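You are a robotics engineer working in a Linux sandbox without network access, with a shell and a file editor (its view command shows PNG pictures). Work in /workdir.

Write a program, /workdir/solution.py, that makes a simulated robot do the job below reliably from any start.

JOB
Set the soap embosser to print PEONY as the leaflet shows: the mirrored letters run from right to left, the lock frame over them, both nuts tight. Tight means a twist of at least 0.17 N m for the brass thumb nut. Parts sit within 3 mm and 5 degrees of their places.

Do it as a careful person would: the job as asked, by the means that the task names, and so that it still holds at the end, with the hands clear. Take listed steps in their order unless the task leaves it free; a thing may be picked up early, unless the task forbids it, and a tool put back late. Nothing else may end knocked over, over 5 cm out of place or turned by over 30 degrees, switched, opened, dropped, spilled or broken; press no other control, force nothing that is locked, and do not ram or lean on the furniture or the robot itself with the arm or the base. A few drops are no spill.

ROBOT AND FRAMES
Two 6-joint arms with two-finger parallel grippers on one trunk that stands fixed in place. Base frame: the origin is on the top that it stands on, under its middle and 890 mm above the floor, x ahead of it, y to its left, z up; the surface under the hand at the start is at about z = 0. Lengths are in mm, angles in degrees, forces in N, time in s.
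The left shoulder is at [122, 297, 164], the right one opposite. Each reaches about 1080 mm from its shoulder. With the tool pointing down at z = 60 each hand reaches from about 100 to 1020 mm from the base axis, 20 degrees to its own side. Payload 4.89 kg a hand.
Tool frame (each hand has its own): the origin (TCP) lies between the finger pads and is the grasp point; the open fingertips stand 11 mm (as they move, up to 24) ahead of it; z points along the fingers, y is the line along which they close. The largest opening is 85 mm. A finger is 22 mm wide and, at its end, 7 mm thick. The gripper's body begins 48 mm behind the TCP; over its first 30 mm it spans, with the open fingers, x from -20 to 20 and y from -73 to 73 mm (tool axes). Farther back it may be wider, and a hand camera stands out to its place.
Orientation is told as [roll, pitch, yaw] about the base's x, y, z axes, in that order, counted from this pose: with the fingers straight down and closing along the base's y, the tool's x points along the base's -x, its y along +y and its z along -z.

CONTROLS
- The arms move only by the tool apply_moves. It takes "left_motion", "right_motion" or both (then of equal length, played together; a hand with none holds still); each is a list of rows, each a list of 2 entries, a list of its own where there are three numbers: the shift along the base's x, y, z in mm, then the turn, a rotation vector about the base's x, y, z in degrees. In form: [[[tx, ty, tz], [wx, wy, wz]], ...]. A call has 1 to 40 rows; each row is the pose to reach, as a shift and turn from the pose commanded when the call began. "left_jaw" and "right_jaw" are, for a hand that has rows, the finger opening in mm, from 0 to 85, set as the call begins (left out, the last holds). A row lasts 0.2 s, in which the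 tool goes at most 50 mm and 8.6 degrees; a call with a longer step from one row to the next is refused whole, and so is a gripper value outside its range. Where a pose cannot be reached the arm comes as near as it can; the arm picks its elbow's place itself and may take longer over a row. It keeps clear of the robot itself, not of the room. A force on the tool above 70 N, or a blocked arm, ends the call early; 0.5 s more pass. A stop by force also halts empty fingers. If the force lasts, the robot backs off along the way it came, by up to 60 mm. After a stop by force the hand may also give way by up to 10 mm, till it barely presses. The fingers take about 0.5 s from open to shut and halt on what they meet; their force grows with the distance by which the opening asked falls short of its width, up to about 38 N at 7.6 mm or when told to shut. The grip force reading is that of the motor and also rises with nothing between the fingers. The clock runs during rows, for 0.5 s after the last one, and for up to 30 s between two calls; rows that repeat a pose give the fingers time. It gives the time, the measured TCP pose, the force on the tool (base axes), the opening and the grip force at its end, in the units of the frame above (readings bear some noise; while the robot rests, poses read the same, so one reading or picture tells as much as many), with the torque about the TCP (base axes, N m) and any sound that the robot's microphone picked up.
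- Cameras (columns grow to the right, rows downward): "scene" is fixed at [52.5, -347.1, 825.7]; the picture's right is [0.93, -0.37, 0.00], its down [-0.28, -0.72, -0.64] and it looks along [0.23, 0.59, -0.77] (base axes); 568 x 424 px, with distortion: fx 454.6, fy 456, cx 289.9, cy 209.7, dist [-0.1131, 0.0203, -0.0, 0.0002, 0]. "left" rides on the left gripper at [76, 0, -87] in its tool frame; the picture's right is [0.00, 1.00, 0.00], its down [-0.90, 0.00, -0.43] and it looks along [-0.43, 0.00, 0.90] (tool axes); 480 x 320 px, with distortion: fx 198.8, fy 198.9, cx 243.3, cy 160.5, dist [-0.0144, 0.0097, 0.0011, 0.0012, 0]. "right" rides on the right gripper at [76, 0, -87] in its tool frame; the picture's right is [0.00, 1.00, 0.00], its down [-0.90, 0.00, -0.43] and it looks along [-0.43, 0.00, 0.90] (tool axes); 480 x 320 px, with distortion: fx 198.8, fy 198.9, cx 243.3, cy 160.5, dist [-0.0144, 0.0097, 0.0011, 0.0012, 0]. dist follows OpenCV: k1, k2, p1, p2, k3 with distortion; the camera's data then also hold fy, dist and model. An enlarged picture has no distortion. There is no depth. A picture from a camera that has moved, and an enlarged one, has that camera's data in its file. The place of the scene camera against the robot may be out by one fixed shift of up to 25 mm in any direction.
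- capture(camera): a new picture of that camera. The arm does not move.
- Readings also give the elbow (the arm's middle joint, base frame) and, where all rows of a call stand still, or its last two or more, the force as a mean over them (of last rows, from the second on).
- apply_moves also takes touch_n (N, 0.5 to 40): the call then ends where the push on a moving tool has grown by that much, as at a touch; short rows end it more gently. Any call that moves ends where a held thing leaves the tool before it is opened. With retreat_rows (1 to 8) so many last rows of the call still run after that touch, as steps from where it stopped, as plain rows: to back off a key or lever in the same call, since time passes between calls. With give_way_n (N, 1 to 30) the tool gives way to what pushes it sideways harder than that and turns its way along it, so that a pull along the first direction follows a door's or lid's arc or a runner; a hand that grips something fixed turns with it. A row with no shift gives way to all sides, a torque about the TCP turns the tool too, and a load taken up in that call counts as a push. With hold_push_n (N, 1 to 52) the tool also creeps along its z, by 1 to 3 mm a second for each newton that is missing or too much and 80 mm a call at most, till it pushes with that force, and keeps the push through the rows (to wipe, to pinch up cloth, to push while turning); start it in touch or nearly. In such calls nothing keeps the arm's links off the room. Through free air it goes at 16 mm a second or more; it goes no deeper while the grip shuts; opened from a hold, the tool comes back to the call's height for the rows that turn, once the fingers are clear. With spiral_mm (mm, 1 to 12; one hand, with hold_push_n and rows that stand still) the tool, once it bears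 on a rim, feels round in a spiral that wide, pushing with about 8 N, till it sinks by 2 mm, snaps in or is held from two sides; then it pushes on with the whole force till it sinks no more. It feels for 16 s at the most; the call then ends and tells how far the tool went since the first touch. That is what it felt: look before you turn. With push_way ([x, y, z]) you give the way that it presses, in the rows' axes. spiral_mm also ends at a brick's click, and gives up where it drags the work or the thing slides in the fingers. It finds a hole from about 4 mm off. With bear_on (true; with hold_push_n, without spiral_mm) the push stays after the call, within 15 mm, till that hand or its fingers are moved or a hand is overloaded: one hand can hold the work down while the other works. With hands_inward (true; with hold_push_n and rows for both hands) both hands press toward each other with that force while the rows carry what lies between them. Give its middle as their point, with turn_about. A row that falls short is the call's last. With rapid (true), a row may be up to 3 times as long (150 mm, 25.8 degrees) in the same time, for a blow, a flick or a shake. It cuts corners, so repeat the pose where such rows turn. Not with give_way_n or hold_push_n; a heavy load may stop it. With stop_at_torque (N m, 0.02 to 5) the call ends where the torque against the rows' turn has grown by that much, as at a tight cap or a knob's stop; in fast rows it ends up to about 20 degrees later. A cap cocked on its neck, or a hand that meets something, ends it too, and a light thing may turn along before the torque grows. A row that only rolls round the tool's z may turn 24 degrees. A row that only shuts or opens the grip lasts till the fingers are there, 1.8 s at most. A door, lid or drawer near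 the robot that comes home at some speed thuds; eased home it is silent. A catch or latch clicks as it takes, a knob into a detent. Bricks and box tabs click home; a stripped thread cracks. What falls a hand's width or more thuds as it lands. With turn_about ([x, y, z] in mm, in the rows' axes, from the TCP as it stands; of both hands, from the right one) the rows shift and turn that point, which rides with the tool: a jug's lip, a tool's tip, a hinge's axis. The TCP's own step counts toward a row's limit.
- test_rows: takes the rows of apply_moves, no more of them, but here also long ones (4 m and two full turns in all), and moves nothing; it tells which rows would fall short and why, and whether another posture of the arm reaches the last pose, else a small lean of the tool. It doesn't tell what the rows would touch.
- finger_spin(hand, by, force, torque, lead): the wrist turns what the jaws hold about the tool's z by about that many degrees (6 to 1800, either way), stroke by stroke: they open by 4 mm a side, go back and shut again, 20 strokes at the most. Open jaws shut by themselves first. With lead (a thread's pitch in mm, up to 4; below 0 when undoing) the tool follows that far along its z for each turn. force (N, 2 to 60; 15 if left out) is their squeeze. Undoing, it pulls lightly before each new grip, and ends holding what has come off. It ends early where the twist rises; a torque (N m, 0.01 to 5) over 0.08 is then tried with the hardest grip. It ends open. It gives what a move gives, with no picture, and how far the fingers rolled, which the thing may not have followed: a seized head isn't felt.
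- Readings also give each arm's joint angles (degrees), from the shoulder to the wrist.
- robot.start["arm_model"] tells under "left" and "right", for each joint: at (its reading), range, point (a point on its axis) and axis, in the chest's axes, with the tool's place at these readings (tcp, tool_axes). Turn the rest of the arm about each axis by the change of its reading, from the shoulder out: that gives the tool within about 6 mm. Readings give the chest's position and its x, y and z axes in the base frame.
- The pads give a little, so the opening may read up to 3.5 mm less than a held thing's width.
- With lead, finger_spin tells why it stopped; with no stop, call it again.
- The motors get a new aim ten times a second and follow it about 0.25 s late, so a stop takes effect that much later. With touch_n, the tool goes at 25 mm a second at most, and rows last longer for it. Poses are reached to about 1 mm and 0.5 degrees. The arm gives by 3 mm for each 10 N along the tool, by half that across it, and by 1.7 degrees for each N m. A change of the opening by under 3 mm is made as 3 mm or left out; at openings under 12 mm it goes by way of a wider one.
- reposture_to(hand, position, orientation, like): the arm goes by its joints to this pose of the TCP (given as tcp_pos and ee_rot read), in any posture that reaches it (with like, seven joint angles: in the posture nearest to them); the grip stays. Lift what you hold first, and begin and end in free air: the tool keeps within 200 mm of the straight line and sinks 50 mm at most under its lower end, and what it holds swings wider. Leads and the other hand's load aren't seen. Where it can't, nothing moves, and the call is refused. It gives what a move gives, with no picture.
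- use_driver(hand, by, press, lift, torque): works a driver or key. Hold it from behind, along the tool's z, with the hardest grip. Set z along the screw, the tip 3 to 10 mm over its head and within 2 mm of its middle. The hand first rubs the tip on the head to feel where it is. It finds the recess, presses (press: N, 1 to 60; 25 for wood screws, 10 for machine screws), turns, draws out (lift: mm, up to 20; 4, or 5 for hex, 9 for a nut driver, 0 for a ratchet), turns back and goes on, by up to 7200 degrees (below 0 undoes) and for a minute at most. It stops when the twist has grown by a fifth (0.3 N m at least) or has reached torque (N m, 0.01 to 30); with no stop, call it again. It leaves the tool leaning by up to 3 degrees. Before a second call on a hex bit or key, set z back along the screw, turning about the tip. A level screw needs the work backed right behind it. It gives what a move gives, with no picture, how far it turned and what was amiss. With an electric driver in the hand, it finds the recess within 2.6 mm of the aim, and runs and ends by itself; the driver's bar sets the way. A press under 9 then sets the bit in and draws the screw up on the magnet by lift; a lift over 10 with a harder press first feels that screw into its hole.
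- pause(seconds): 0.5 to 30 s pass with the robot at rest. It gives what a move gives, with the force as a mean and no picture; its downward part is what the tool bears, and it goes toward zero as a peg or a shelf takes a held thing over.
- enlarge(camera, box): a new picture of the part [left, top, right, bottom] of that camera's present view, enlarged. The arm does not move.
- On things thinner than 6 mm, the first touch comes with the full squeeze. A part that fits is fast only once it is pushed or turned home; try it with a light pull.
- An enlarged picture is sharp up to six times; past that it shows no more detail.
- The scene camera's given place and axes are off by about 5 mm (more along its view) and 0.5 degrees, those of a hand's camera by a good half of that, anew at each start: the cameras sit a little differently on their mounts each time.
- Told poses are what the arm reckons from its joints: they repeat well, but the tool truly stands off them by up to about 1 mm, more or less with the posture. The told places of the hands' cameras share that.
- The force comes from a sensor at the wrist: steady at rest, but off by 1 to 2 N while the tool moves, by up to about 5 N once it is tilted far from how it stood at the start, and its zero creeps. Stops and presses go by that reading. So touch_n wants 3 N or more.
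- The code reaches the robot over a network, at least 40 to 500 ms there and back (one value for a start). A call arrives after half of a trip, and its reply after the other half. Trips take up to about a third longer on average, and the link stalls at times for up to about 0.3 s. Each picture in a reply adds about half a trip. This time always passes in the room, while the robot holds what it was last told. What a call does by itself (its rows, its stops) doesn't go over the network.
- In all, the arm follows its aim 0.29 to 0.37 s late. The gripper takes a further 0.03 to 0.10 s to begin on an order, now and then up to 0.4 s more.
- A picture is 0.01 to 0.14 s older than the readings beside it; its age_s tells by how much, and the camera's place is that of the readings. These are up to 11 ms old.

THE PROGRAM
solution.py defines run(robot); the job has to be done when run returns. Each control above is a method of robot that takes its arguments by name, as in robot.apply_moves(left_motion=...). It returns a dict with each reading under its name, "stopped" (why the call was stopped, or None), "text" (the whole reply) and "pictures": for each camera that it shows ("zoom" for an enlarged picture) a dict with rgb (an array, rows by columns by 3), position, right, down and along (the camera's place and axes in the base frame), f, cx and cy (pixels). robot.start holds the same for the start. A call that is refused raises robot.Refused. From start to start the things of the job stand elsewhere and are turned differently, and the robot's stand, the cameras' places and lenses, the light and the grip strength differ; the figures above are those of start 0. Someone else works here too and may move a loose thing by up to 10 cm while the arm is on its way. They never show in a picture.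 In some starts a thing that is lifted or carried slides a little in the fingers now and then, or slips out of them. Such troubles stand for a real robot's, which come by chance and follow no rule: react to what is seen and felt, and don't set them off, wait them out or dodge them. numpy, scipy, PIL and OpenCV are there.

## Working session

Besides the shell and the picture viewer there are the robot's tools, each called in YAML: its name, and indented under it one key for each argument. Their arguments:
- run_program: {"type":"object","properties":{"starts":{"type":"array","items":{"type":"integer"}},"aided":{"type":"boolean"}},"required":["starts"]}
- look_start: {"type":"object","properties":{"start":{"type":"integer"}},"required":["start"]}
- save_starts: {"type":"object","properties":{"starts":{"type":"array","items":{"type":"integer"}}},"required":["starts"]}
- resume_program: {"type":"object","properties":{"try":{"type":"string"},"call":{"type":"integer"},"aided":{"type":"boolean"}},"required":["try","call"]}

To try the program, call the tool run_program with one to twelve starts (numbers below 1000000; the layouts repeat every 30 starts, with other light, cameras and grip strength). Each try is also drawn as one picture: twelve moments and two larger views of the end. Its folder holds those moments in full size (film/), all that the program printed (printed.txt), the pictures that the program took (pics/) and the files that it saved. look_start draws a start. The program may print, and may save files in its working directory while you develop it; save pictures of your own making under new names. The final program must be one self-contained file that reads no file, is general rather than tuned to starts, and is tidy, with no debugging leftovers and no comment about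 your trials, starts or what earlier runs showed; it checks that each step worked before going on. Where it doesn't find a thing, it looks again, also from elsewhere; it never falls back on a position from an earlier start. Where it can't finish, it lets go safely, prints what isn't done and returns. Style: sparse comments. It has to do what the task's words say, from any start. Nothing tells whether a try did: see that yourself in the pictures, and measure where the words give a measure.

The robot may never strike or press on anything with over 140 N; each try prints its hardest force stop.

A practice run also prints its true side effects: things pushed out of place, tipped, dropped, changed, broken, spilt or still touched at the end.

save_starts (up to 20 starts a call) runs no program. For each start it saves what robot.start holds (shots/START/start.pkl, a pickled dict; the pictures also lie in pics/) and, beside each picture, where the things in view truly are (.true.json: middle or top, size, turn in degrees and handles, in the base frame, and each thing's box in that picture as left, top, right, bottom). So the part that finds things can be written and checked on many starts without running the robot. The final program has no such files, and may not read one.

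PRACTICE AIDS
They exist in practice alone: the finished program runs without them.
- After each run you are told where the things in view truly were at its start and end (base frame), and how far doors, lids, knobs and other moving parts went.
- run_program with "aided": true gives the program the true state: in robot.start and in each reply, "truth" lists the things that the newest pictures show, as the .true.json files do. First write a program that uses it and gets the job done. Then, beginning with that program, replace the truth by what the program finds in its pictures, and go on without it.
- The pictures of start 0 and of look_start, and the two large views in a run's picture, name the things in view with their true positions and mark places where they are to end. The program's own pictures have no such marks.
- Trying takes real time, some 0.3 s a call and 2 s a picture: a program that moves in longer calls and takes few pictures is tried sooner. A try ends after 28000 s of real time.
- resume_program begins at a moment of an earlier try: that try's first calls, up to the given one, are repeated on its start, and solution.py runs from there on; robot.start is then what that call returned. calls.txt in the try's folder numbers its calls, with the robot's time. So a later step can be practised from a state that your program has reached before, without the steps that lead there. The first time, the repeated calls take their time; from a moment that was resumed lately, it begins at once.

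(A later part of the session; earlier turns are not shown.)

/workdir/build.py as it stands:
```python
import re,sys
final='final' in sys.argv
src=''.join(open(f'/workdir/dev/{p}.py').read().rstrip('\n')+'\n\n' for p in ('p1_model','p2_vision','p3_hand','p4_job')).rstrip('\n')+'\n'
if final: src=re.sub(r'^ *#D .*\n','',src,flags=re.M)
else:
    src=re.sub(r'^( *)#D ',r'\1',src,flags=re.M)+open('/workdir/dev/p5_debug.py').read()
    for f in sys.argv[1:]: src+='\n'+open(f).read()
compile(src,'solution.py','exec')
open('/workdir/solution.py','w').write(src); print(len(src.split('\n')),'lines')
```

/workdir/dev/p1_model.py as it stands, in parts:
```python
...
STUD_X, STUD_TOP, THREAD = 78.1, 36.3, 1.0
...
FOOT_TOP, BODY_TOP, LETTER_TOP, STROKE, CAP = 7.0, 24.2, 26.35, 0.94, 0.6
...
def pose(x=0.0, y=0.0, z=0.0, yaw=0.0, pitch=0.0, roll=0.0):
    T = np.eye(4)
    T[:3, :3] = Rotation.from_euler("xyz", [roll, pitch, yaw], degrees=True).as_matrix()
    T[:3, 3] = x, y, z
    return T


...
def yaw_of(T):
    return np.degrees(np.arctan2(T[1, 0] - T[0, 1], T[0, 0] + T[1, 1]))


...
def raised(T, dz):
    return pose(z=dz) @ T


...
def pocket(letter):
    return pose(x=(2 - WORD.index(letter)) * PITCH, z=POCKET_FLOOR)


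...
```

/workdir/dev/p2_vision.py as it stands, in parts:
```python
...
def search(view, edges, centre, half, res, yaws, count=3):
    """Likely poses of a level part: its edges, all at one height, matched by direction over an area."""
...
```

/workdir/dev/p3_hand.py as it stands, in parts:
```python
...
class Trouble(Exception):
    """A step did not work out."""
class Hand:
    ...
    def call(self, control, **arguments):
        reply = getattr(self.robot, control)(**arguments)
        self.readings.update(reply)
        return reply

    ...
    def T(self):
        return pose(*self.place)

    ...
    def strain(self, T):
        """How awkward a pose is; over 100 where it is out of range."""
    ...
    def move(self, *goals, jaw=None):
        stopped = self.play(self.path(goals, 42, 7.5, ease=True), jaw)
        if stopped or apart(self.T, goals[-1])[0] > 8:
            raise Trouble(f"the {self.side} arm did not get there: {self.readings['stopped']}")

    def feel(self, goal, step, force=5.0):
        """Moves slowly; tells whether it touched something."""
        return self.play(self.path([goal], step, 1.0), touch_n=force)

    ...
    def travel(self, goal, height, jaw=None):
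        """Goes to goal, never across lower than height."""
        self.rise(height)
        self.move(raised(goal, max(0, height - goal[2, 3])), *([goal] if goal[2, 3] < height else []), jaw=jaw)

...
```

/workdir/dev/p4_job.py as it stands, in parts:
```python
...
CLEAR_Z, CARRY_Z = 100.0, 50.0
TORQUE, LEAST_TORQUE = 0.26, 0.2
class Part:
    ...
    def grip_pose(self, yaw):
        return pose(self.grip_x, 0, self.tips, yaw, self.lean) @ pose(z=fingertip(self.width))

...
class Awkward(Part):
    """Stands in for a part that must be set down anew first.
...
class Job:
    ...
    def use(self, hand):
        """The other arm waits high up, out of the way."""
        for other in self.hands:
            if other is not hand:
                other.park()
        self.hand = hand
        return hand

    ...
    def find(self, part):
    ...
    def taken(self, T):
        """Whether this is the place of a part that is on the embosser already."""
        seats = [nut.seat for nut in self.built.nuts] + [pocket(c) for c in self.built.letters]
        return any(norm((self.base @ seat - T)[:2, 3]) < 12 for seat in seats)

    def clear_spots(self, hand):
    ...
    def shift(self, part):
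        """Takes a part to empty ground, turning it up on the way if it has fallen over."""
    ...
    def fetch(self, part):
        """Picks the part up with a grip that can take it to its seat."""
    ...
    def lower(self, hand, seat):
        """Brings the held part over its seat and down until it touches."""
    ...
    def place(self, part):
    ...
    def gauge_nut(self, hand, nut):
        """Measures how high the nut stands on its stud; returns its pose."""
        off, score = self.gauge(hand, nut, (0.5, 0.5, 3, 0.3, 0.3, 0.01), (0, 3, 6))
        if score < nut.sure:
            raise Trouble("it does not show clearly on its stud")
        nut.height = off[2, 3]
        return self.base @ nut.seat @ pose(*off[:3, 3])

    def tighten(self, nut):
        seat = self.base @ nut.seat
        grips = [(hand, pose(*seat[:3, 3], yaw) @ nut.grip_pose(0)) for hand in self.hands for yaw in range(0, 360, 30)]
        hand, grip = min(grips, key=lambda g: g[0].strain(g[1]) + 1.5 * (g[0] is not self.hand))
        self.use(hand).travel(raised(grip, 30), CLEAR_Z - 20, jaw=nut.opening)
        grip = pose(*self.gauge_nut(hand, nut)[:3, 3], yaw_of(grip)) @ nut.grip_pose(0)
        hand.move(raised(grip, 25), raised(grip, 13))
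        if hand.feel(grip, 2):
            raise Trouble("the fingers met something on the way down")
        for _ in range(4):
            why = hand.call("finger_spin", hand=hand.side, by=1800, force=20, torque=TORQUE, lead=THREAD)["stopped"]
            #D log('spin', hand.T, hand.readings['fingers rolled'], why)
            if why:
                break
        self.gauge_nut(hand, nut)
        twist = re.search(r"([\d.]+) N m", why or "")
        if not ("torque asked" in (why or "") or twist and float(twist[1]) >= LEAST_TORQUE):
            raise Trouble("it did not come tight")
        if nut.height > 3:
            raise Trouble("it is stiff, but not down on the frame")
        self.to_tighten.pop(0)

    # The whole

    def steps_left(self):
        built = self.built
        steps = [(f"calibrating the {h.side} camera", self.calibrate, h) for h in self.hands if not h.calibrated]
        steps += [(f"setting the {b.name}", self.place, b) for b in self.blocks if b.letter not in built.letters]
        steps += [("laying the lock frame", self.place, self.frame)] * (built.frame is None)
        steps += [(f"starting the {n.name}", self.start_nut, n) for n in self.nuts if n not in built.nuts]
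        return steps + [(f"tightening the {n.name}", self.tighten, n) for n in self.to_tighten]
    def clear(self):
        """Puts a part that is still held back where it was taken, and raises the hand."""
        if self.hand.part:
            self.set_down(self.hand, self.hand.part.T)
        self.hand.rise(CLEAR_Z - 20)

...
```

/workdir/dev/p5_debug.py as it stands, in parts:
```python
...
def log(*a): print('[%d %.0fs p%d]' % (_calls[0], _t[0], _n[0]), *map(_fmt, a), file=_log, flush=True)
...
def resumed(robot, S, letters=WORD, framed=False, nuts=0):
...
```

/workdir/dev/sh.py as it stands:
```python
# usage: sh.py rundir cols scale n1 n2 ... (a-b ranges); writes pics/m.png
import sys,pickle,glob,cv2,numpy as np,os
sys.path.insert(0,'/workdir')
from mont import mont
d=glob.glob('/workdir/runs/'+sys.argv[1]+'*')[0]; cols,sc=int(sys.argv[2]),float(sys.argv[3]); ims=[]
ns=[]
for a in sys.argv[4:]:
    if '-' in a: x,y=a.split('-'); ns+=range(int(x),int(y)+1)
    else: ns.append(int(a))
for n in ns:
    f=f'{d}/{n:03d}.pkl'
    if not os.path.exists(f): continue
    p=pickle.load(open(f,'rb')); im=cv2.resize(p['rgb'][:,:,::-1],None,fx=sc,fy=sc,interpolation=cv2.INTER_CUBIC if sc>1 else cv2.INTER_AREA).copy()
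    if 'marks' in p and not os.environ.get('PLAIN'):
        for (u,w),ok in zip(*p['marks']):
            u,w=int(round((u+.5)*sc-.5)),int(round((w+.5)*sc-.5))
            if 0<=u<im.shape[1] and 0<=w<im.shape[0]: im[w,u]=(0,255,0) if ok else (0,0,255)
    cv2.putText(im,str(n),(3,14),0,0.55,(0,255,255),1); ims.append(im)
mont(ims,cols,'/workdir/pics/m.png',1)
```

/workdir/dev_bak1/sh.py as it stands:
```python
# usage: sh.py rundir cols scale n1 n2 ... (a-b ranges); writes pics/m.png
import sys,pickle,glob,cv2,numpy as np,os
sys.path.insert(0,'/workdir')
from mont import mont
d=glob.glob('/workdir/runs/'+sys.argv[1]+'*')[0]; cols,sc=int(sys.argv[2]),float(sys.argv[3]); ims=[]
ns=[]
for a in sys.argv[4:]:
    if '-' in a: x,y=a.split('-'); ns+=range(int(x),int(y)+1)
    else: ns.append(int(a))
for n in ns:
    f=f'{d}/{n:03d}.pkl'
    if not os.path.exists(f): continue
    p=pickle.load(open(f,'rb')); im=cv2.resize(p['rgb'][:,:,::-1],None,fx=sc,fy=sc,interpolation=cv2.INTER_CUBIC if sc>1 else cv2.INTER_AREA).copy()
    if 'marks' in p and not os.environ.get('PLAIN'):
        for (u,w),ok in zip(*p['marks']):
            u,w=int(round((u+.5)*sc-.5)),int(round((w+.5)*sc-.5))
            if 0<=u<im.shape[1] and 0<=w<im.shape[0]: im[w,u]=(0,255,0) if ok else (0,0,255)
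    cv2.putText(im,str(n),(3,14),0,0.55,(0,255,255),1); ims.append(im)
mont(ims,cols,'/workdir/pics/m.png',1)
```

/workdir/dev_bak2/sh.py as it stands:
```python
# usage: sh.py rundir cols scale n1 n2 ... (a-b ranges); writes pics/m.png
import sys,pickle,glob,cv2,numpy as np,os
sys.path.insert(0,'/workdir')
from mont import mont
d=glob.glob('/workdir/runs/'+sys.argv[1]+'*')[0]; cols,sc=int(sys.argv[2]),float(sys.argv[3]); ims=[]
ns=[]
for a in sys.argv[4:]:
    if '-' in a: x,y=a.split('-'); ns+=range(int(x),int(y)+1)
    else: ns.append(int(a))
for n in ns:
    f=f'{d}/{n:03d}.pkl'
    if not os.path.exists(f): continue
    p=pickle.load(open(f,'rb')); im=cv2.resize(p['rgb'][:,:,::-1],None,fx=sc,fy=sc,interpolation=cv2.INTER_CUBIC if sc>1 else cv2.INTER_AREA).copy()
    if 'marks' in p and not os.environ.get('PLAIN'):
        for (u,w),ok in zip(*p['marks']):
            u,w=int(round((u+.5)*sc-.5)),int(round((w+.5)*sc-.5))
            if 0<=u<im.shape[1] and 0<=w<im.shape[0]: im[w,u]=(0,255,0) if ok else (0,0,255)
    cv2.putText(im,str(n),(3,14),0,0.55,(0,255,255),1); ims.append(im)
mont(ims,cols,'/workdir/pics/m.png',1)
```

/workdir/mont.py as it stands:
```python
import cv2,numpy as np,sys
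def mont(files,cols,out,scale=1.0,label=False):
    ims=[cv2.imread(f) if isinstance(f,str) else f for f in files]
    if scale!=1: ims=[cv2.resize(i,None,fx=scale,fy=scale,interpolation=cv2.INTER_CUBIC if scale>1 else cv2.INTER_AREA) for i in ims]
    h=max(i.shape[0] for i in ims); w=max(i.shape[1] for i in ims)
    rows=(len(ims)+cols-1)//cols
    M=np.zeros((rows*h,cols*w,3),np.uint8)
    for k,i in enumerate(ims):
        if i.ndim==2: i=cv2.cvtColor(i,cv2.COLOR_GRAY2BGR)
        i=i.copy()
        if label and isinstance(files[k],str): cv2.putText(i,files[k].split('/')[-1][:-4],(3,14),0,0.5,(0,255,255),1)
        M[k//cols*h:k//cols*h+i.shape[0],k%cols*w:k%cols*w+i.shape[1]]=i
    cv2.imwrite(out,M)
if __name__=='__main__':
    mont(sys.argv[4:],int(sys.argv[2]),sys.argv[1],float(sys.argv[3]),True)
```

resume_program:
  try: "027_start3"
  call: 271
  aided: true

```text
start 3: the program ran to its end; ended at 982 s after 108 calls; force stops 0; side effects: none; picture: runs/028_start3/film.png
truly, at the start (base frame, mm): embosser base middle [268.0, -15.0, 18.0], turned -33.0 degrees; letter p block middle [364.0, 125.0, 21.0], turned -64.0 degrees; letter e block middle [302.0, 272.0, 21.0], turned 156.0 degrees; letter o block middle [265.0, 123.0, 21.0], turned -92.0 degrees; letter n block middle [345.0, 267.0, 21.0], turned -87.0 degrees; letter y block middle [305.0, 125.0, 21.0], turned 176.0 degrees; lock frame middle [351.0, -356.0, 19.0], turned -91.0 degrees; brass thumb nut middle [295.0, -294.0, 16.0], turned -149.0 degrees; brass thumb nut middle [294.0, -365.0, 16.0], turned -140.0 degrees; soap embosser leaflet middle [585.0, 68.0, 133.0], turned -87.0 degrees; soap loaf middle [579.0, -261.0, 49.0], turned 14.0 degrees; soap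 loaf middle [608.0, -354.0, 49.0], turned 14.0 degrees; letter t block middle [345.0, 219.0, 21.0], turned -94.0 degrees; letter board middle [305.0, 195.0, 4.0], turned -90.0 degrees; lock frame board middle [311.0, -355.0, 8.0], turned -91.0 degrees; letter m block middle [265.0, 267.0, 21.0], turned -87.0 degrees
truly, at the end (base frame, mm): embosser base middle [265.0, -19.0, 18.0], turned -33.0 degrees; letter p block middle [293.0, -37.0, 27.0], turned -33.0 degrees; letter e block middle [279.0, -28.0, 27.0], turned -33.0 degrees; letter o block middle [265.0, -19.0, 27.0], turned -33.0 degrees; letter n block middle [251.0, -9.0, 27.0], turned -33.0 degrees; letter y block middle [237.0, 0.0, 27.0], turned -33.0 degrees; lock frame middle [265.0, -19.0, 25.0], turned -33.0 degrees; brass thumb nut middle [330.0, -62.0, 36.0], turned 71.0 degrees; brass thumb nut middle [200.0, 24.0, 37.0], turned -114.0 degrees; letter l block middle [265.0, 171.0, 21.0], turned -88.0 degrees; letter board middle [305.0, 195.0, 4.0], turned -90.0 degrees; soap embosser leaflet middle [585.0, 68.0, 133.0], turned -87.0 degrees; letter t block middle [345.0, 219.0, 21.0], turned -94.0 degrees; lock frame board middle [311.0, -355.0, 8.0], turned -91.0 degrees; soap loaf middle [579.0, -261.0, 49.0], turned 14.0 degrees; letter m block middle [265.0, 267.0, 21.0], turned -87.0 degrees
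truly, parts that move: soap box flap turns from 0 (shut) to 135 (open) degrees: 135 at the start, 135 to 135 on the way, 135 at the end
```

```bash
cd /workdir; grep -E "SPIN|truth \[|SOUND|TROUBLE|gauge|Error" runs/028*/log.txt | cut -c1-200
```

```text
[4 756s p2] gauge nut at the Y end <0.01 -0.27 0.48 | 0.00 0.00 0.07> 0.96
[4 756s p2] truth [('embosser', -33.0), ('brass th', 89.0), ('brass th', 167.0)]
[7 772s p2] SPIN -20 0.17 rolled -1.00 the twist at the wrist rose to the torque asked for 37.20 [(90.0, [331.0, -60.0, 36.0]), (172.0, [200.0, 25.0, 37.0])]
[13 777s p4] gauge nut at the Y end <-0.11 -0.22 0.64 | -0.00 -0.01 0.06> 0.96
[13 777s p4] truth [('embosser', -33.0), ('brass th', 90.0), ('brass th', 172.0)]
[16 794s p4] SPIN -20 0.20 rolled -1.00 the twist at the wrist rose to the torque asked for 37.20 [(90.0, [331.0, -60.0, 36.0]), (-173.0, [200.0, 25.0, 37.0])]
[22 800s p6] gauge nut at the Y end <-0.13 -0.06 0.79 | -0.00 -0.02 0.03> 0.96
[22 800s p6] truth [('embosser', -33.0), ('brass th', 90.0), ('brass th', -173.0)]
[25 809s p6] SPIN -20 0.23 rolled -20.00 None 37.60 [(90.0, [331.0, -60.0, 36.0]), (-153.0, [200.0, 24.0, 37.0])]
[31 814s p8] gauge nut at the Y end <-0.11 -0.17 0.76 | -0.00 -0.01 0.05> 0.96
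[31 814s p8] truth [('embosser', -33.0), ('brass th', 90.0), ('brass th', -153.0)]
[34 824s p8] SPIN -20 0.26 rolled -20.00 None 38.00 [(90.0, [331.0, -60.0, 36.0]), (-134.0, [200.0, 24.0, 37.0])]
[40 829s p10] gauge nut at the Y end <-0.09 -0.17 0.79 | -0.00 -0.00 0.05> 0.96
[40 829s p10] truth [('embosser', -33.0), ('brass th', 90.0), ('brass th', -134.0)]
[43 838s p10] SPIN -20 0.30 rolled -20.00 None 37.20 [(90.0, [331.0, -60.0, 36.0]), (-114.0, [200.0, 24.0, 37.0])]
[48 842s p12] gauge nut at the Y end <0.01 -0.08 0.82 | 0.00 0.01 0.03> 0.96
[48 842s p12] truth [('embosser', -33.0), ('brass th', 90.0), ('brass th', -114.0)]
[52 847s p14] gauge nut at the P end <0.15 -0.32 -0.16 | -0.00 -0.01 0.07> 0.94
[52 847s p14] truth [('embosser', -33.0), ('brass th', 90.0), ('brass th', -114.0)]
[55 864s p14] SPIN 90 0.30 rolled 16.00 the twist at the wrist rose to the torque asked for 37.60 [(89.0, [331.0, -61.0, 36.0]), (-114.0, [200.0, 24.0, 37.0])]
[61 870s p16] gauge nut at the P end <0.20 -0.27 -0.21 | 0.00 0.01 0.06> 0.93
[61 870s p16] truth [('embosser', -33.0), ('brass th', 89.0), ('brass th', -114.0)]
[64 887s p16] SPIN 90 0.35 rolled 16.00 the twist at the wrist rose to the torque asked for 37.60 [(86.0, [331.0, -61.0, 36.0]), (-114.0, [200.0, 24.0, 37.0])]
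[70 892s p18] gauge nut at the P end <0.20 -0.29 -0.12 | 0.00 0.01 0.05> 0.96
[70 892s p18] truth [('embosser', -33.0), ('brass th', 86.0), ('brass th', -114.0)]
[73 915s p18] SPIN 90 0.40 rolled 90.00 None 37.60 [(79.0, [330.0, -62.0, 36.0]), (-114.0, [200.0, 24.0, 37.0])]
[79 923s p20] gauge nut at the P end <0.20 -0.30 -0.14 | 0.00 0.00 0.06> 0.94
[79 923s p20] truth [('embosser', -33.0), ('brass th', 79.0), ('brass th', -114.0)]
[82 936s p20] SPIN 90 0.50 rolled 90.00 None 37.20 [(76.0, [330.0, -62.0, 36.0]), (-114.0, [200.0, 24.0, 37.0])]
[88 944s p22] gauge nut at the P end <0.23 -0.28 -0.24 | 0.00 0.00 0.07> 0.94
[88 944s p22] truth [('embosser', -33.0), ('brass th', 76.0), ('brass th', -114.0)]
[91 957s p22] SPIN 90 0.60 rolled 90.00 None 37.60 [(73.0, [330.0, -62.0, 36.0]), (-114.0, [200.0, 24.0, 37.0])]
[97 965s p24] gauge nut at the P end <0.24 -0.29 -0.10 | 0.00 0.02 0.06> 0.94
[97 965s p24] truth [('embosser', -33.0), ('brass th', 73.0), ('brass th', -114.0)]
[100 978s p24] SPIN 90 0.80 rolled 90.00 None 36.40 [(71.0, [330.0, -62.0, 36.0]), (-114.0, [200.0, 24.0, 37.0])]
[105 981s p26] gauge nut at the P end <0.48 -0.07 -0.59 | 0.00 0.16 0.05> 0.80
[105 981s p26] truth [('embosser', -33.0), ('brass th', 71.0), ('brass th', -114.0)]
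```

```bash
cd /workdir; grep -h -B4 -A8 "turns too hard" runs/0*/log.txt | cut -c1-200 | head -40; grep -l "turns too hard" runs/0*/log.txt
```

```text
[235 575s p75] lowered <0.00 -0.37 6.11 | 0.17 0.22 -0.22> [-0.5, -0.4, 0.6]
[236 580s p75] turned <0.82 -0.96 5.71 | -140.03 0.08 0.07> [-4.3, -2.4, 3.7] None
[237 581s p75] pulled True <0.83 -0.91 5.71 | -140.13 0.15 -0.00> [-3.6, -2.7, 0.6]
[240 644s p75] spin <286.10 36.60 60.60 | 166.10 0.10 0.70> 900.00 None
[241 714s p75] STOPPED finger_spin it turns too hard, or the strokes slip, at about 0.21 N m <284.90 37.00 57.70 | -92.30 -0.60 -0.50> 37.60
[241 714s p75] spin <284.90 37.00 57.70 | -92.30 -0.60 -0.50> 773.00 it turns too hard, or the strokes slip, at about 0.21 N m
[243 715s p76] sight_base <274.04 -40.47 0.02 | -97.92 -0.00 0.00> 0.85
[244 715s p77] in_place <0.29 0.16 0.11 | 0.00 -0.10 -0.01> 0.78
[244 715s p77] STATE {'lens': [[0.408, 0.182, 1.399, 0.089, -0.133, 0.002, 0.364, -0.387, -0.258], [-0.135, -5.177, 0.069, 0.478, -0.269, -0.053, -0.023, -0.429, -0.694]], 'axis': [[60.0, -420.0], [60
[244 715s p77] end, cpu 17.76
runs/025_start4/log.txt
```

```bash
cd /workdir && python - <<'E'
p='dev/p4_job.py'; s=open(p).read()
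def rep(a,b):
    global s
    assert s.count(a)==1,(s.count(a),a); s=s.replace(a,b)
i=s.index('    def tighten(self, nut):'); k=s.index('    # The whole')
s=s[:i]+'''    def run_down(self, hand):
        """Turns the nut between the fingers until it stops; returns the twist that was reached."""
        twist, force = 0.0, 20
        for _ in range(5):
            why = hand.call("finger_spin", hand=hand.side, by=1800, force=force, torque=TORQUE, lead=THREAD)["stopped"]
            #D log('spin', hand.T, hand.readings['fingers rolled'], why)
            if not why:
                continue
            told = re.search(r"([\\d.]+) N m", why)
            twist = TORQUE if "torque asked" in why else float(told[1]) if told else 0.0
            if twist >= TORQUE or force > 20:
                break
            force = 40
        return twist

    def tighten(self, nut):
        """A nut that fails goes to the back of the queue, so that the other one gets its turn."""
        self.to_tighten.append(self.to_tighten.pop(0))
        seat = self.base @ nut.seat
        grips = [(hand, pose(*seat[:3, 3], yaw) @ nut.grip_pose(0)) for hand in self.hands for yaw in range(0, 360, 30)]
        hand, grip = min(grips, key=lambda g: g[0].strain(g[1]) + 1.5 * (g[0] is not self.hand))
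        self.use(hand).travel(raised(grip, 30), CLEAR_Z - 20, jaw=nut.opening)
        grip = pose(*self.gauge_nut(hand, nut)[:3, 3], yaw_of(grip)) @ nut.grip_pose(0)
        hand.move(raised(grip, 25), raised(grip, 13))
        if hand.feel(grip, 2):
            raise Trouble("the fingers met something on the way down")
        twist = self.run_down(hand)
        self.gauge_nut(hand, nut)
        if twist < LEAST_TORQUE:
            raise Trouble("it did not come tight")
        if nut.height > 3:
            raise Trouble("it is stiff, but not down on the frame")
        self.to_tighten.pop()

'''+s[k:]
rep('''        if score < nut.sure:
            raise Trouble("it does not show clearly on its stud")
''','''        if score < 0.3:
            self.built.nuts.remove(nut)
        if score < nut.sure - 0.1:
            raise Trouble("it does not show clearly on its stud")
''')
rep('''        seats = [nut.seat for nut in self.built.nuts] + [pocket(c) for c in self.built.letters]
        return any(norm((self.base @ seat - T)[:2, 3]) < 12 for seat in seats)
''','''        seats = [nut.seat for nut in self.nuts] + [pocket(c) for c in self.built.letters]
        return any(norm((self.base @ seat - T)[:2, 3]) < 6 for seat in seats)
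''')
rep('''        """Whether this is the place of a part that is on the embosser already."""''','''        """Whether a part at T is one that is fitted already: a set letter, or a nut on a stud."""''')
open(p,'w').write(s)
E
cat > dev/x_res.py <<'E'
def run(robot):
    S={'lens': [[-1.663, -0.758, -0.644, 0.079, 0.015, 0.011, -0.241, -0.087, -0.237], [-1.045, 0.087, 5.901, -0.103, -0.47, -0.176, 0.386, -0.352, 0.214]], 'axis': [[60.0, -420.0], [60.0, 420.0]], 'parked': [True, False], 'hand': 1, 'base': [268.18, -61.33, 0, -156.95]}
    j=resumed(robot,S,letters='')
    def tr(name):
        for t in j.hand.readings.get('truth') or []:
            if name in t['name']: log('   TRUTH', t['name'], t['centre'], t.get('yaw'), t.get('tilt'))
    def tip(part, R, width, gx, tips, top):
      for _ in range(3):
        try:
            f=j.find(part); tr(part.name[:8].lower() if isinstance(part,Block) else 'nut')
            a=Awkward(f.model, R, top, width, gx, tips, (0,180) if f is part else (0,)); a.T=f.T@inv(R); j.shift(a); log('TIPPED'); return
        except Trouble: j.clear()
    def wrap_(f):
        try: f()
        except Exception:
            log(traceback.format_exc()[-300:])
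            try: j.clear()
            except Exception: pass
        j.lost_at=None
    P,E,O,N,Y=j.blocks
    def a(): tip(P,pose(),19,0,12,LETTER_TOP); j.place(P)
    def b(): tip(E,pose(yaw=90),13.5,-2,14,LETTER_TOP); j.place(E)
    def c(): tip(O,pose(),19,0,12,LETTER_TOP); tip(O,pose(yaw=180),26,-7,5.5,13.7); j.place(O)
    def d():
        taken=j.taken; j.taken=lambda T: taken(T) or norm(T[:2,3]-[257,-266])<12
        n=j.nuts[0]; tip(n,pose(),24,0,7,15); tip(n,pose(yaw=180),24,-3,8,24.5); j.fetch(n); j.clear()
    for f in (a,b,c,d): log('=====',f.__name__); wrap_(f)
E
python build.py dev/x_res.py
```

```text
1342 lines
```

resume_program:
  try: "025_start1"
  call: 28
  aided: true

```text
start 1: the program ran to its end; ended at 1261 s after 610 calls; force stops 0; side effects: none; picture: runs/029_start1/film.png
truly, at the start (base frame, mm): embosser base middle [267.0, -62.0, 18.0], turned 23.0 degrees; letter p block middle [357.0, 175.0, 21.0], turned -86.0 degrees; letter e block middle [298.0, 268.0, 21.0], turned 49.0 degrees; letter o block middle [278.0, 166.0, 21.0], turned -86.0 degrees; letter n block middle [342.0, 318.0, 21.0], turned -81.0 degrees; letter y block middle [352.0, 222.0, 21.0], turned -82.0 degrees; lock frame middle [343.0, -314.0, 19.0], turned -95.0 degrees; brass thumb nut middle [257.0, -266.0, 16.0], turned -95.0 degrees; brass thumb nut middle [294.0, -310.0, 16.0], turned -107.0 degrees; soap embosser leaflet middle [582.0, 94.0, 133.0], turned -97.0 degrees; soap loaf middle [608.0, -304.0, 49.0], turned 14.0 degrees; soap loaf middle [579.0, -211.0, 49.0], turned 14.0 degrees; scrap tub middle [650.0, -540.0, 40.0], turned -87.0 degrees; lock frame board middle [303.0, -311.0, 8.0], turned -95.0 degrees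; letter t block middle [347.0, 270.0, 21.0], turned -88.0 degrees; soap box flap middle [554.0, -698.0, 117.0], turned to 135.0 degrees (shut 0.0, open 135.0)
truly, at the end (base frame, mm): embosser base middle [267.0, -62.0, 18.0], turned 23.0 degrees; letter p block middle [236.0, -75.0, 27.0], turned -157.0 degrees; letter e block middle [278.0, 262.0, 21.0], turned -179.0 degrees; letter o block middle [267.0, -61.0, 27.0], turned 22.0 degrees; letter n block middle [342.0, 318.0, 21.0], turned -81.0 degrees; letter y block middle [352.0, 222.0, 21.0], turned -82.0 degrees; lock frame middle [343.0, -314.0, 19.0], turned -95.0 degrees; brass thumb nut middle [257.0, -266.0, 16.0], turned -95.0 degrees; brass thumb nut middle [268.0, -175.0, 12.0], turned -180.0 degrees
truly, parts that move: soap box flap turns from 0 (shut) to 135 (open) degrees: 135 at the start, 135 to 135 on the way, 135 at the end
```

```bash
cd /workdir; grep -vE "spots|at grasp|held |   read|sight_base|truth in hand|lowered" runs/029*/log.txt | sed -E 's/identify letter /id /; s/identify nut at the P end/id nut/; s/(\.[0-9])[0-9]([ >])/\1\2/g; s/ -?0\.0 -?0\.0>/>/' | cut -c1-130 | head -170
```

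```text
[0 0s p0] ===== a
[3 72s p2] id P 0 <358.1 175.0 7.9 | -85.4> 0.8 vetoed
[3 72s p2] id P 1 <359.8 172.5 0.0 | -84.7> 0.2 vetoed
[3 72s p2] id P 2 <356.9 175.2 7.9 | 4.9> 0.8 vetoed
[3 72s p2] id P 3 <357.8 175.4 8.0 | -83.7> 0.4 vetoed
[3 72s p2]    TRUTH letter p block [357.0, 175.0, 21.0] -86.0 0
[4 72s p3] grip left 3.6 <357.3 185.2 41.9 | -85.4 -25.0 0.0> <236.0 86.6 34.0 | -90.0 60.0 0.0>
[6 83s p4] hover <358.3 174.9 8.0 | -85.5> 0.97
[14 102s p4] set down <236.1 120.0 8.6 | -89.7 84.9 -0.0> 18.70
[16 107s p4] TIPPED
[21 112s p8] id P 0 <245.0 102.9 31.8 | 88.7 7.1 16.0> 0.0 
[21 112s p8] id P 1 <240.9 105.7 8.0 | 90.2> 0.8 
[21 112s p8] id P 2 <246.5 109.7 20.0 | -81.9> 0.5 
[21 112s p8] id P 3 <237.6 102.4 0.0 | 88.3> 0.3 
[22 112s p9] grip left 2.4 <241.0 90.5 35.4 | 90.2 -25.0 -0.0> <190.0 180.6 38.9 | -90.0 60.0 0.0>
[24 124s p10] hover <237.4 106.6 -0.0 | 89.2> 0.90
[26 126s p11] hover <237.6 106.8 -0.0 | 89.1> 0.91
[34 150s p11] set down <190.3 206.4 12.4 | -90.7 85.2 -0.5> 18.70
[42 161s p15] id P 0 <191.1 197.7 0.0 | 90.5> 0.8 vetoed
[42 161s p15] id P 1 <195.5 197.4 8.0 | 84.6> 0.1 vetoed
[42 161s p15] id P 2 <193.1 197.7 0.0 | -179.5> 0.8 vetoed
[42 161s p15] id P 3 <195.5 197.8 -0.0 | 90.5> 0.8 vetoed
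[42 161s p15] grip left 0.3 <191.2 194.7 34.2 | -89.4> <239.6 -73.4 48.2 | 23.0 0.0 0.0>
[44 174s p16] hover <191.7 198.5 -0.0 | 90.4> 0.89
[51 187s p17] check_hold 18.7 <-1.6 -0.3 -34.3 | -179.5 -0.1 0.0> 0.7 slid <-2.0 -0.3 -34.1 | -179.4 -0.6 0.0> 0.78
[64 203s p20] gauge letter P <-0.0 0.1 0.1 | 0.1 -0.1 -0.0> 0.96
[64 203s p20] ===== b
[68 207s p22] id E 0 <298.2 268.0 7.9 | 48.8> 0.9 vetoed
[68 207s p22]    TRUTH letter e block [298.0, 268.0, 21.0] 49.0 0
[69 207s p23] grip left 2.1 <307.4 260.0 43.9 | 138.8 -25.0 -0.0> <338.0 155.0 36.1 | -90.0 60.0 0.0>
[71 218s p24] hover <298.2 268.0 8.0 | 138.8> 0.00
[71 218s p24] TROUBLE it is not where it was
[76 227s p26] id E 0 <248.0 259.6 7.9 | 51.4> 0.9 vetoed
[76 227s p26]    TRUTH letter e block [248.0, 260.0, 21.0] 51.0 0
[77 227s p27] grip left 2.2 <257.5 252.0 43.9 | 141.4 -25.0 -0.0> <338.0 154.7 36.1 | -90.0 60.0 0.0>
[79 239s p28] hover <248.6 260.2 8.0 | 141.3> 0.83
[88 264s p28] set down <338.1 189.6 21.8 | -89.5 85.3 0.6> 13.70
[90 269s p28] TIPPED
[95 274s p32] id E 0 <340.0 331.9 -0.0 | -72.9> 0.0 vetoed
[95 274s p32] id E 1 <342.1 330.5 0.0 | 96.4> 0.5 vetoed
[95 274s p32] id E 2 <342.9 316.2 -0.0 | 12.3> 0.5 vetoed
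[95 274s p32] id E 3 <338.7 320.8 0.0 | -79.9> 0.4 vetoed
[96 274s p33] id E 0 <344.5 274.4 20.0 | 5.2 9.8 18.7> 0.0 vetoed
[96 274s p33] id E 1 <345.8 274.8 -0.0 | -3.4> 0.2 vetoed
[96 274s p33] id E 2 <344.8 266.8 20.0 | -1.3> 0.6 vetoed
[96 274s p33] id E 3 <349.8 270.6 17.7 | -0.6 -11.2 4.4> 0.2 vetoed
[97 274s p34] id E 0 <260.6 323.1 8.0 | -97.3> 0.0 vetoed
[97 274s p34] id E 1 <262.9 324.1 7.9 | -100.7> 0.2 vetoed
[97 274s p34] id E 2 <260.6 312.6 19.5 | -94.1 1.9 -9.4> 0.1 vetoed
[97 274s p34] id E 3 <263.4 322.0 8.0 | -97.8> 0.1 vetoed
[98 274s p35] id E 0 <270.1 219.9 10.5 | 7.4 2.4 9.4> 0.0 vetoed
[98 274s p35] id E 1 <274.1 219.4 20.0 | 6.5> 0.3 vetoed
[98 274s p35] id E 2 <271.6 213.7 4.6 | 6.8 -6.8 -2.2> 0.5 vetoed
[98 274s p35] id E 3 <275.4 215.0 -0.0 | -83.0> 0.6 vetoed
[99 274s p36] id E 0 <345.3 261.9 10.7 | 6.9 12.0 0.6> 0.0 vetoed
[99 274s p36] id E 1 <348.5 266.7 -0.0 | -10.6> 0.3 vetoed
[99 274s p36] id E 2 <345.0 267.9 19.4 | 1.6 -1.3 15.1> 0.5 vetoed
[99 274s p36] id E 3 <344.6 267.4 1.6 | 5.7 11.2 4.4> 0.2 vetoed
[100 274s p37] id E 0 <339.6 176.4 14.0 | -90.4> 0.0 
[100 274s p37] id E 1 <336.6 174.1 9.5 | -90.3 4.1 0.5> 0.1 
[100 274s p37] id E 2 <338.9 174.4 8.0 | -90.3> 0.9 
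[100 274s p37] id E 3 <338.9 180.1 9.0 | 179.8 -0.1 -12.2> 0.7 
[101 274s p38] grip left 2.4 <339.0 186.6 39.9 | -90.3 -25.0 -0.0> <278.0 241.3 35.8 | -90.0 60.0 0.0>
[103 308s p39] hover <339.3 176.4 8.0 | -89.9> 0.83
[111 325s p39] set down <278.0 272.3 24.4 | -89.2 84.7 0.5> 13.70
[118 335s p43] id E 0 <245.0 393.7 0.0 | -88.2> 0.0 
[118 335s p43] id E 1 <258.5 408.3 -0.0 | 91.2> 0.5 
[118 335s p43] id E 2 <263.8 398.6 8.0 | -88.5> 0.7 
[118 335s p43] id E 3 <268.9 387.6 31.0 | -178.8 -13.5 -12.7> 0.6 
[120 353s p44] TROUBLE it is out of reach
[120 353s p44]             ~~~~~~~^^^
  File "solution.py", line 1141, in place
    hand = self.fetch(part)
  File "solution.py", line 1040, in fetch
    self.shift(found)
    ~~~~~~~~~~^^^^^^^
  File "solution.py", line 1022, in shift
    raise Trouble("it is out of reach")
<run_path>.Trouble: it is out of reach

[120 353s p44] ===== c
[123 358s p46] id O 0 <278.5 166.2 7.9 | 94.8> 0.8 vetoed
[123 358s p46]    TRUTH letter o block [278.0, 166.0, 21.0] -86.0 0
[124 358s p47] grip left 1.9 <279.3 156.0 41.9 | 94.8 -25.0 -0.0> <336.0 157.2 34.0 | -90.0 60.0 0.0>
[126 366s p48] hover <278.8 166.6 7.9 | 94.4> 0.98
[134 390s p48] set down <336.2 190.1 16.7 | -91.3 85.2 -1.1> 18.70
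[136 396s p48] TIPPED
[141 400s p52] id O 0 <335.7 177.4 20.0 | 92.4> 0.0 
[141 400s p52] id O 1 <335.6 178.2 7.9 | 92.0> 0.8 
[141 400s p52] id O 2 <339.2 175.8 19.3 | 88.6 10.4 -16.4> 0.5 
[141 400s p52] id O 3 <335.9 177.4 20.0 | 90.8> 0.2 
[141 400s p52]    TRUTH letter o block [335.0, 177.0, 15.0] -29.0 90
[142 400s p53] grip left 1.3 <335.0 195.3 35.1 | -87.9 -25.0 0.0> <274.0 149.5 40.8 | -90.0 60.0 0.0>
[144 412s p54] hover <336.1 177.6 8.0 | -88.0> 0.96
[152 428s p54] set down <273.6 175.1 22.2 | -87.4 85.2 2.3> 25.90
[154 434s p54] TIPPED
[160 439s p58] id O 0 <346.8 279.3 8.0 | -87.1> 0.0 vetoed
[160 439s p58] id O 1 <347.5 276.3 -0.4 | -89.1 -24.2 2.2> 0.6 vetoed
[160 439s p58] id O 2 <343.6 273.0 -0.0 | 1.9> 0.4 vetoed
[160 439s p58] id O 3 <346.7 281.7 0.0 | -86.9> 0.2 vetoed
[161 439s p59] id O 0 <340.3 290.0 8.0 | 8.3> 0.0 
[161 439s p59] id O 1 <340.8 285.4 20.0 | 12.1> 0.2 
[161 439s p59] id O 2 <340.3 318.1 10.6 | 7.1 -4.3 23.9> 0.5 vetoed
[161 439s p59] id O 3 <339.9 289.9 8.0 | 10.5> 0.1 
[162 439s p60] id O 0 <347.9 241.8 14.0 | -169.9> 0.0 
[162 439s p60] id O 1 <347.8 258.8 0.0 | 92.6> 0.4 
[162 439s p60] id O 2 <352.3 224.1 0.0 | 8.4> 0.6 vetoed
[162 439s p60] id O 3 <352.1 222.6 7.9 | -81.7> 0.4 vetoed
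[163 439s p61] id O 0 <346.6 266.2 20.0 | 12.7> 0.0 vetoed
[163 439s p61] id O 1 <347.5 258.9 0.0 | 91.7> 0.4 
[163 439s p61] id O 2 <341.2 269.6 8.9 | 7.8 10.8 -4.2> 0.3 vetoed
[163 439s p61] id O 3 <346.2 265.8 -0.0 | 92.3> 0.4 vetoed
[164 439s p62] id O 0 <271.0 166.3 20.0 | -0.0> 0.0 
[164 439s p62] id O 1 <267.1 163.9 0.0 | 0.7> 0.4 
[164 439s p62] id O 2 <266.7 166.0 0.0 | 0.2> 0.8 
[164 439s p62] id O 3 <273.8 166.7 8.0 | -89.6> 0.8 
[165 439s p63] grip left 1.6 <273.7 179.8 45.6 | -89.6 -25.0 -0.0> <338.0 151.6 37.1 | -90.0 60.0 0.0>
[167 469s p64] hover <274.5 166.5 8.0 | -89.5> 0.97
[175 486s p64] set down <338.2 187.6 14.0 | -90.7 84.9 -0.5> 25.90
[182 496s p68] id O 0 <344.0 178.3 38.0 | -90.2 -0.1 9.0> 0.0 
[182 496s p68] id O 1 <338.8 173.4 7.9 | -89.8> 0.9 
[182 496s p68] id O 2 <334.4 174.5 2.5 | -94.1 5.0 -22.3> 0.5 
[182 496s p68] id O 3 <337.6 178.6 2.9 | -90.5 9.6 -13.3> 0.2 
[183 496s p69] grip left 1.2 <338.8 188.7 35.3 | -89.8 -25.0 -0.0> <274.0 150.6 38.9 | -90.0 60.0 0.0>
[185 510s p70] hover <339.4 173.3 8.0 | -89.5> 0.95
[193 526s p70] set down <273.9 176.1 20.8 | -89.6 84.9 0.5> 18.70
[201 537s p74] id O 0 <274.2 168.1 7.9 | 90.4> 0.9 vetoed
[201 537s p74] grip left 0.1 <274.2 171.1 42.1 | -89.6> <270.7 -60.0 48.2 | -157.0 0.0 0.0>
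[203 545s p75] hover <274.8 168.3 8.0 | -89.5> 0.98
[210 557s p76] check_hold 18.7 <3.2 0.3 -33.6 | 0.1> 0.9 slid <2.7 0.1 -33.4 | 0.3 0.8 -0.3> 0.90
[219 570s p79] gauge letter O <0.1 0.3 -0.0 | 0.3> 0.97
[219 570s p79] ===== d
[225 587s p81] id nut 0 <295.5 -308.9 8.0 | -0.0> 0.9 
[225 587s p81]    TRUTH brass thumb nut [257.0, -266.0, 16.0] -95.0 0
[225 587s p81]    TRUTH brass thumb nut [294.0, -310.0, 16.0] -107.0 0
[227 594s p82] grip left 4.6 <285.4 -308.9 36.7 | -0.0 -25.0 0.0> <268.0 -194.3 33.9 | -90.0 60.0 0.0>
[229 601s p83] hover <295.7 -309.6 8.0 | -1.4> 0.93
[237 622s p83] set down <268.4 -166.6 10.0 | -91.6 85.1 -1.7> 24.10
[239 627s p83] TIPPED
[246 640s p87] id nut 0 <257.3 -265.4 8.0 | -0.0> 0.9 
[247 640s p88] id nut 0 <257.3 -265.4 8.0 | -0.0> 0.9 
[248 640s p89] id nut 0 <271.6 -66.0 29.0 | -156.0> 0.2 vetoed
[248 640s p89] id nut 1 <265.4 -55.0 8.0 | -156.0> 0.4 vetoed
[248 640s p89] id nut 2 <267.3 -55.9 8.0 | -151.5> 0.4 vetoed
[249 640s p90] id nut 0 <244.1 -79.4 29.0 | 20.0> 0.3 vetoed
[249 640s p90] id nut 1 <265.4 -55.0 8.0 | 24.0> 0.3 vetoed
[249 640s p90] id nut 2 <270.5 -61.6 20.0 | 28.5> 0.6 vetoed
[250 640s p91] id nut 0 <257.3 -265.4 8.0 | -180.0> 0.9 
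[251 640s p92] id nut 0 <257.3 -265.4 8.0 | -0.0> 0.9 
[252 640s p93] id nut 0 <257.3 -265.4 8.0 | -180.0> 0.9 
[253 640s p94] id nut 0 <240.7 -77.8 29.0 | -156.0> 0.2 vetoed
[253 640s p94] id nut 1 <236.3 -72.8 20.0 | -156.0> 0.3 vetoed
[253 640s p94] id nut 2 <238.8 -74.5 19.9 | -156.5> 0.4 vetoed
[254 640s p95] id nut 0 <245.9 -80.6 29.0 | -60.0> 0.4 
[254 640s p95] id nut 1 <264.8 -53.7 8.0 | -66.0> 0.4 vetoed
[254 640s p95] id nut 2 <268.7 -62.5 19.9 | 21.8> 0.5 vetoed
[255 640s p96] id nut 0 <275.6 -76.1 29.0 | 113.2> 0.3 vetoed
[255 640s p96] id nut 1 <270.9 -68.6 8.0 | 113.1> 0.2 vetoed
[255 640s p96] id nut 2 <270.6 -61.7 20.0 | 28.3> 0.6 vetoed
[256 640s p97] id nut 0 <237.7 -81.5 8.0 | 113.7> 0.2 vetoed
[256 640s p97] id nut 1 <264.9 -53.7 8.0 | 113.3> 0.4 vetoed
[256 640s p97] id nut 2 <238.3 -83.0 8.0 | 116.1> 0.2 vetoed
[257 640s p98] id nut 0 <275.9 -77.1 29.0 | 112.7> 0.3 vetoed
[257 640s p98] id nut 1 <264.9 -53.8 7.9 | 97.7> 0.4 vetoed
[257 640s p98] id nut 2 <270.6 -61.6 20.0 | 28.5> 0.6 vetoed
[262 663s p102] id nut 0 <258.9 -265.2 7.9 | 0.0> 0.9 
[263 663s p103] id nut 0 <258.9 -265.2 7.9 | 0.0> 0.9 
[264 663s p104] id nut 0 <258.9 -265.1 7.9 | 179.9> 0.9 
[265 663s p105] id nut 0 <258.9 -265.1 7.9 | -0.0> 0.9 
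[266 663s p106] id nut 0 <258.9 -265.2 7.9 | 15.9> 0.9 
```

```bash
cd /workdir && PLAIN=1 python dev/sh.py 029 3 0.9 40 41 43 84 85 99; tail -5 runs/029*/log.txt | cut -c1-150
```

```text
    ~~~~~~~~~~^^^^^^^
  File "solution.py", line 1022, in shift
    raise Trouble("it is out of reach")
<run_path>.Trouble: it is out of reach
```

View /workdir/pics/m.png

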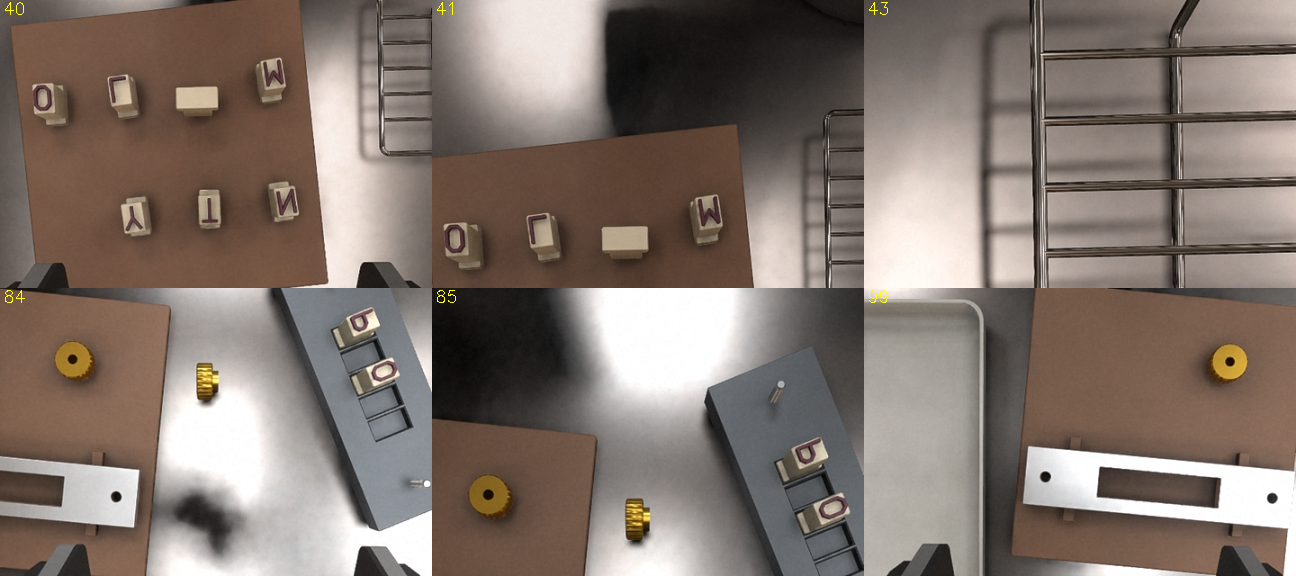

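```bash
cd /workdir && python dev/sh.py 029 4 0.68 37 39 62 64 8 10 68 70
```

```text
(no output)
```

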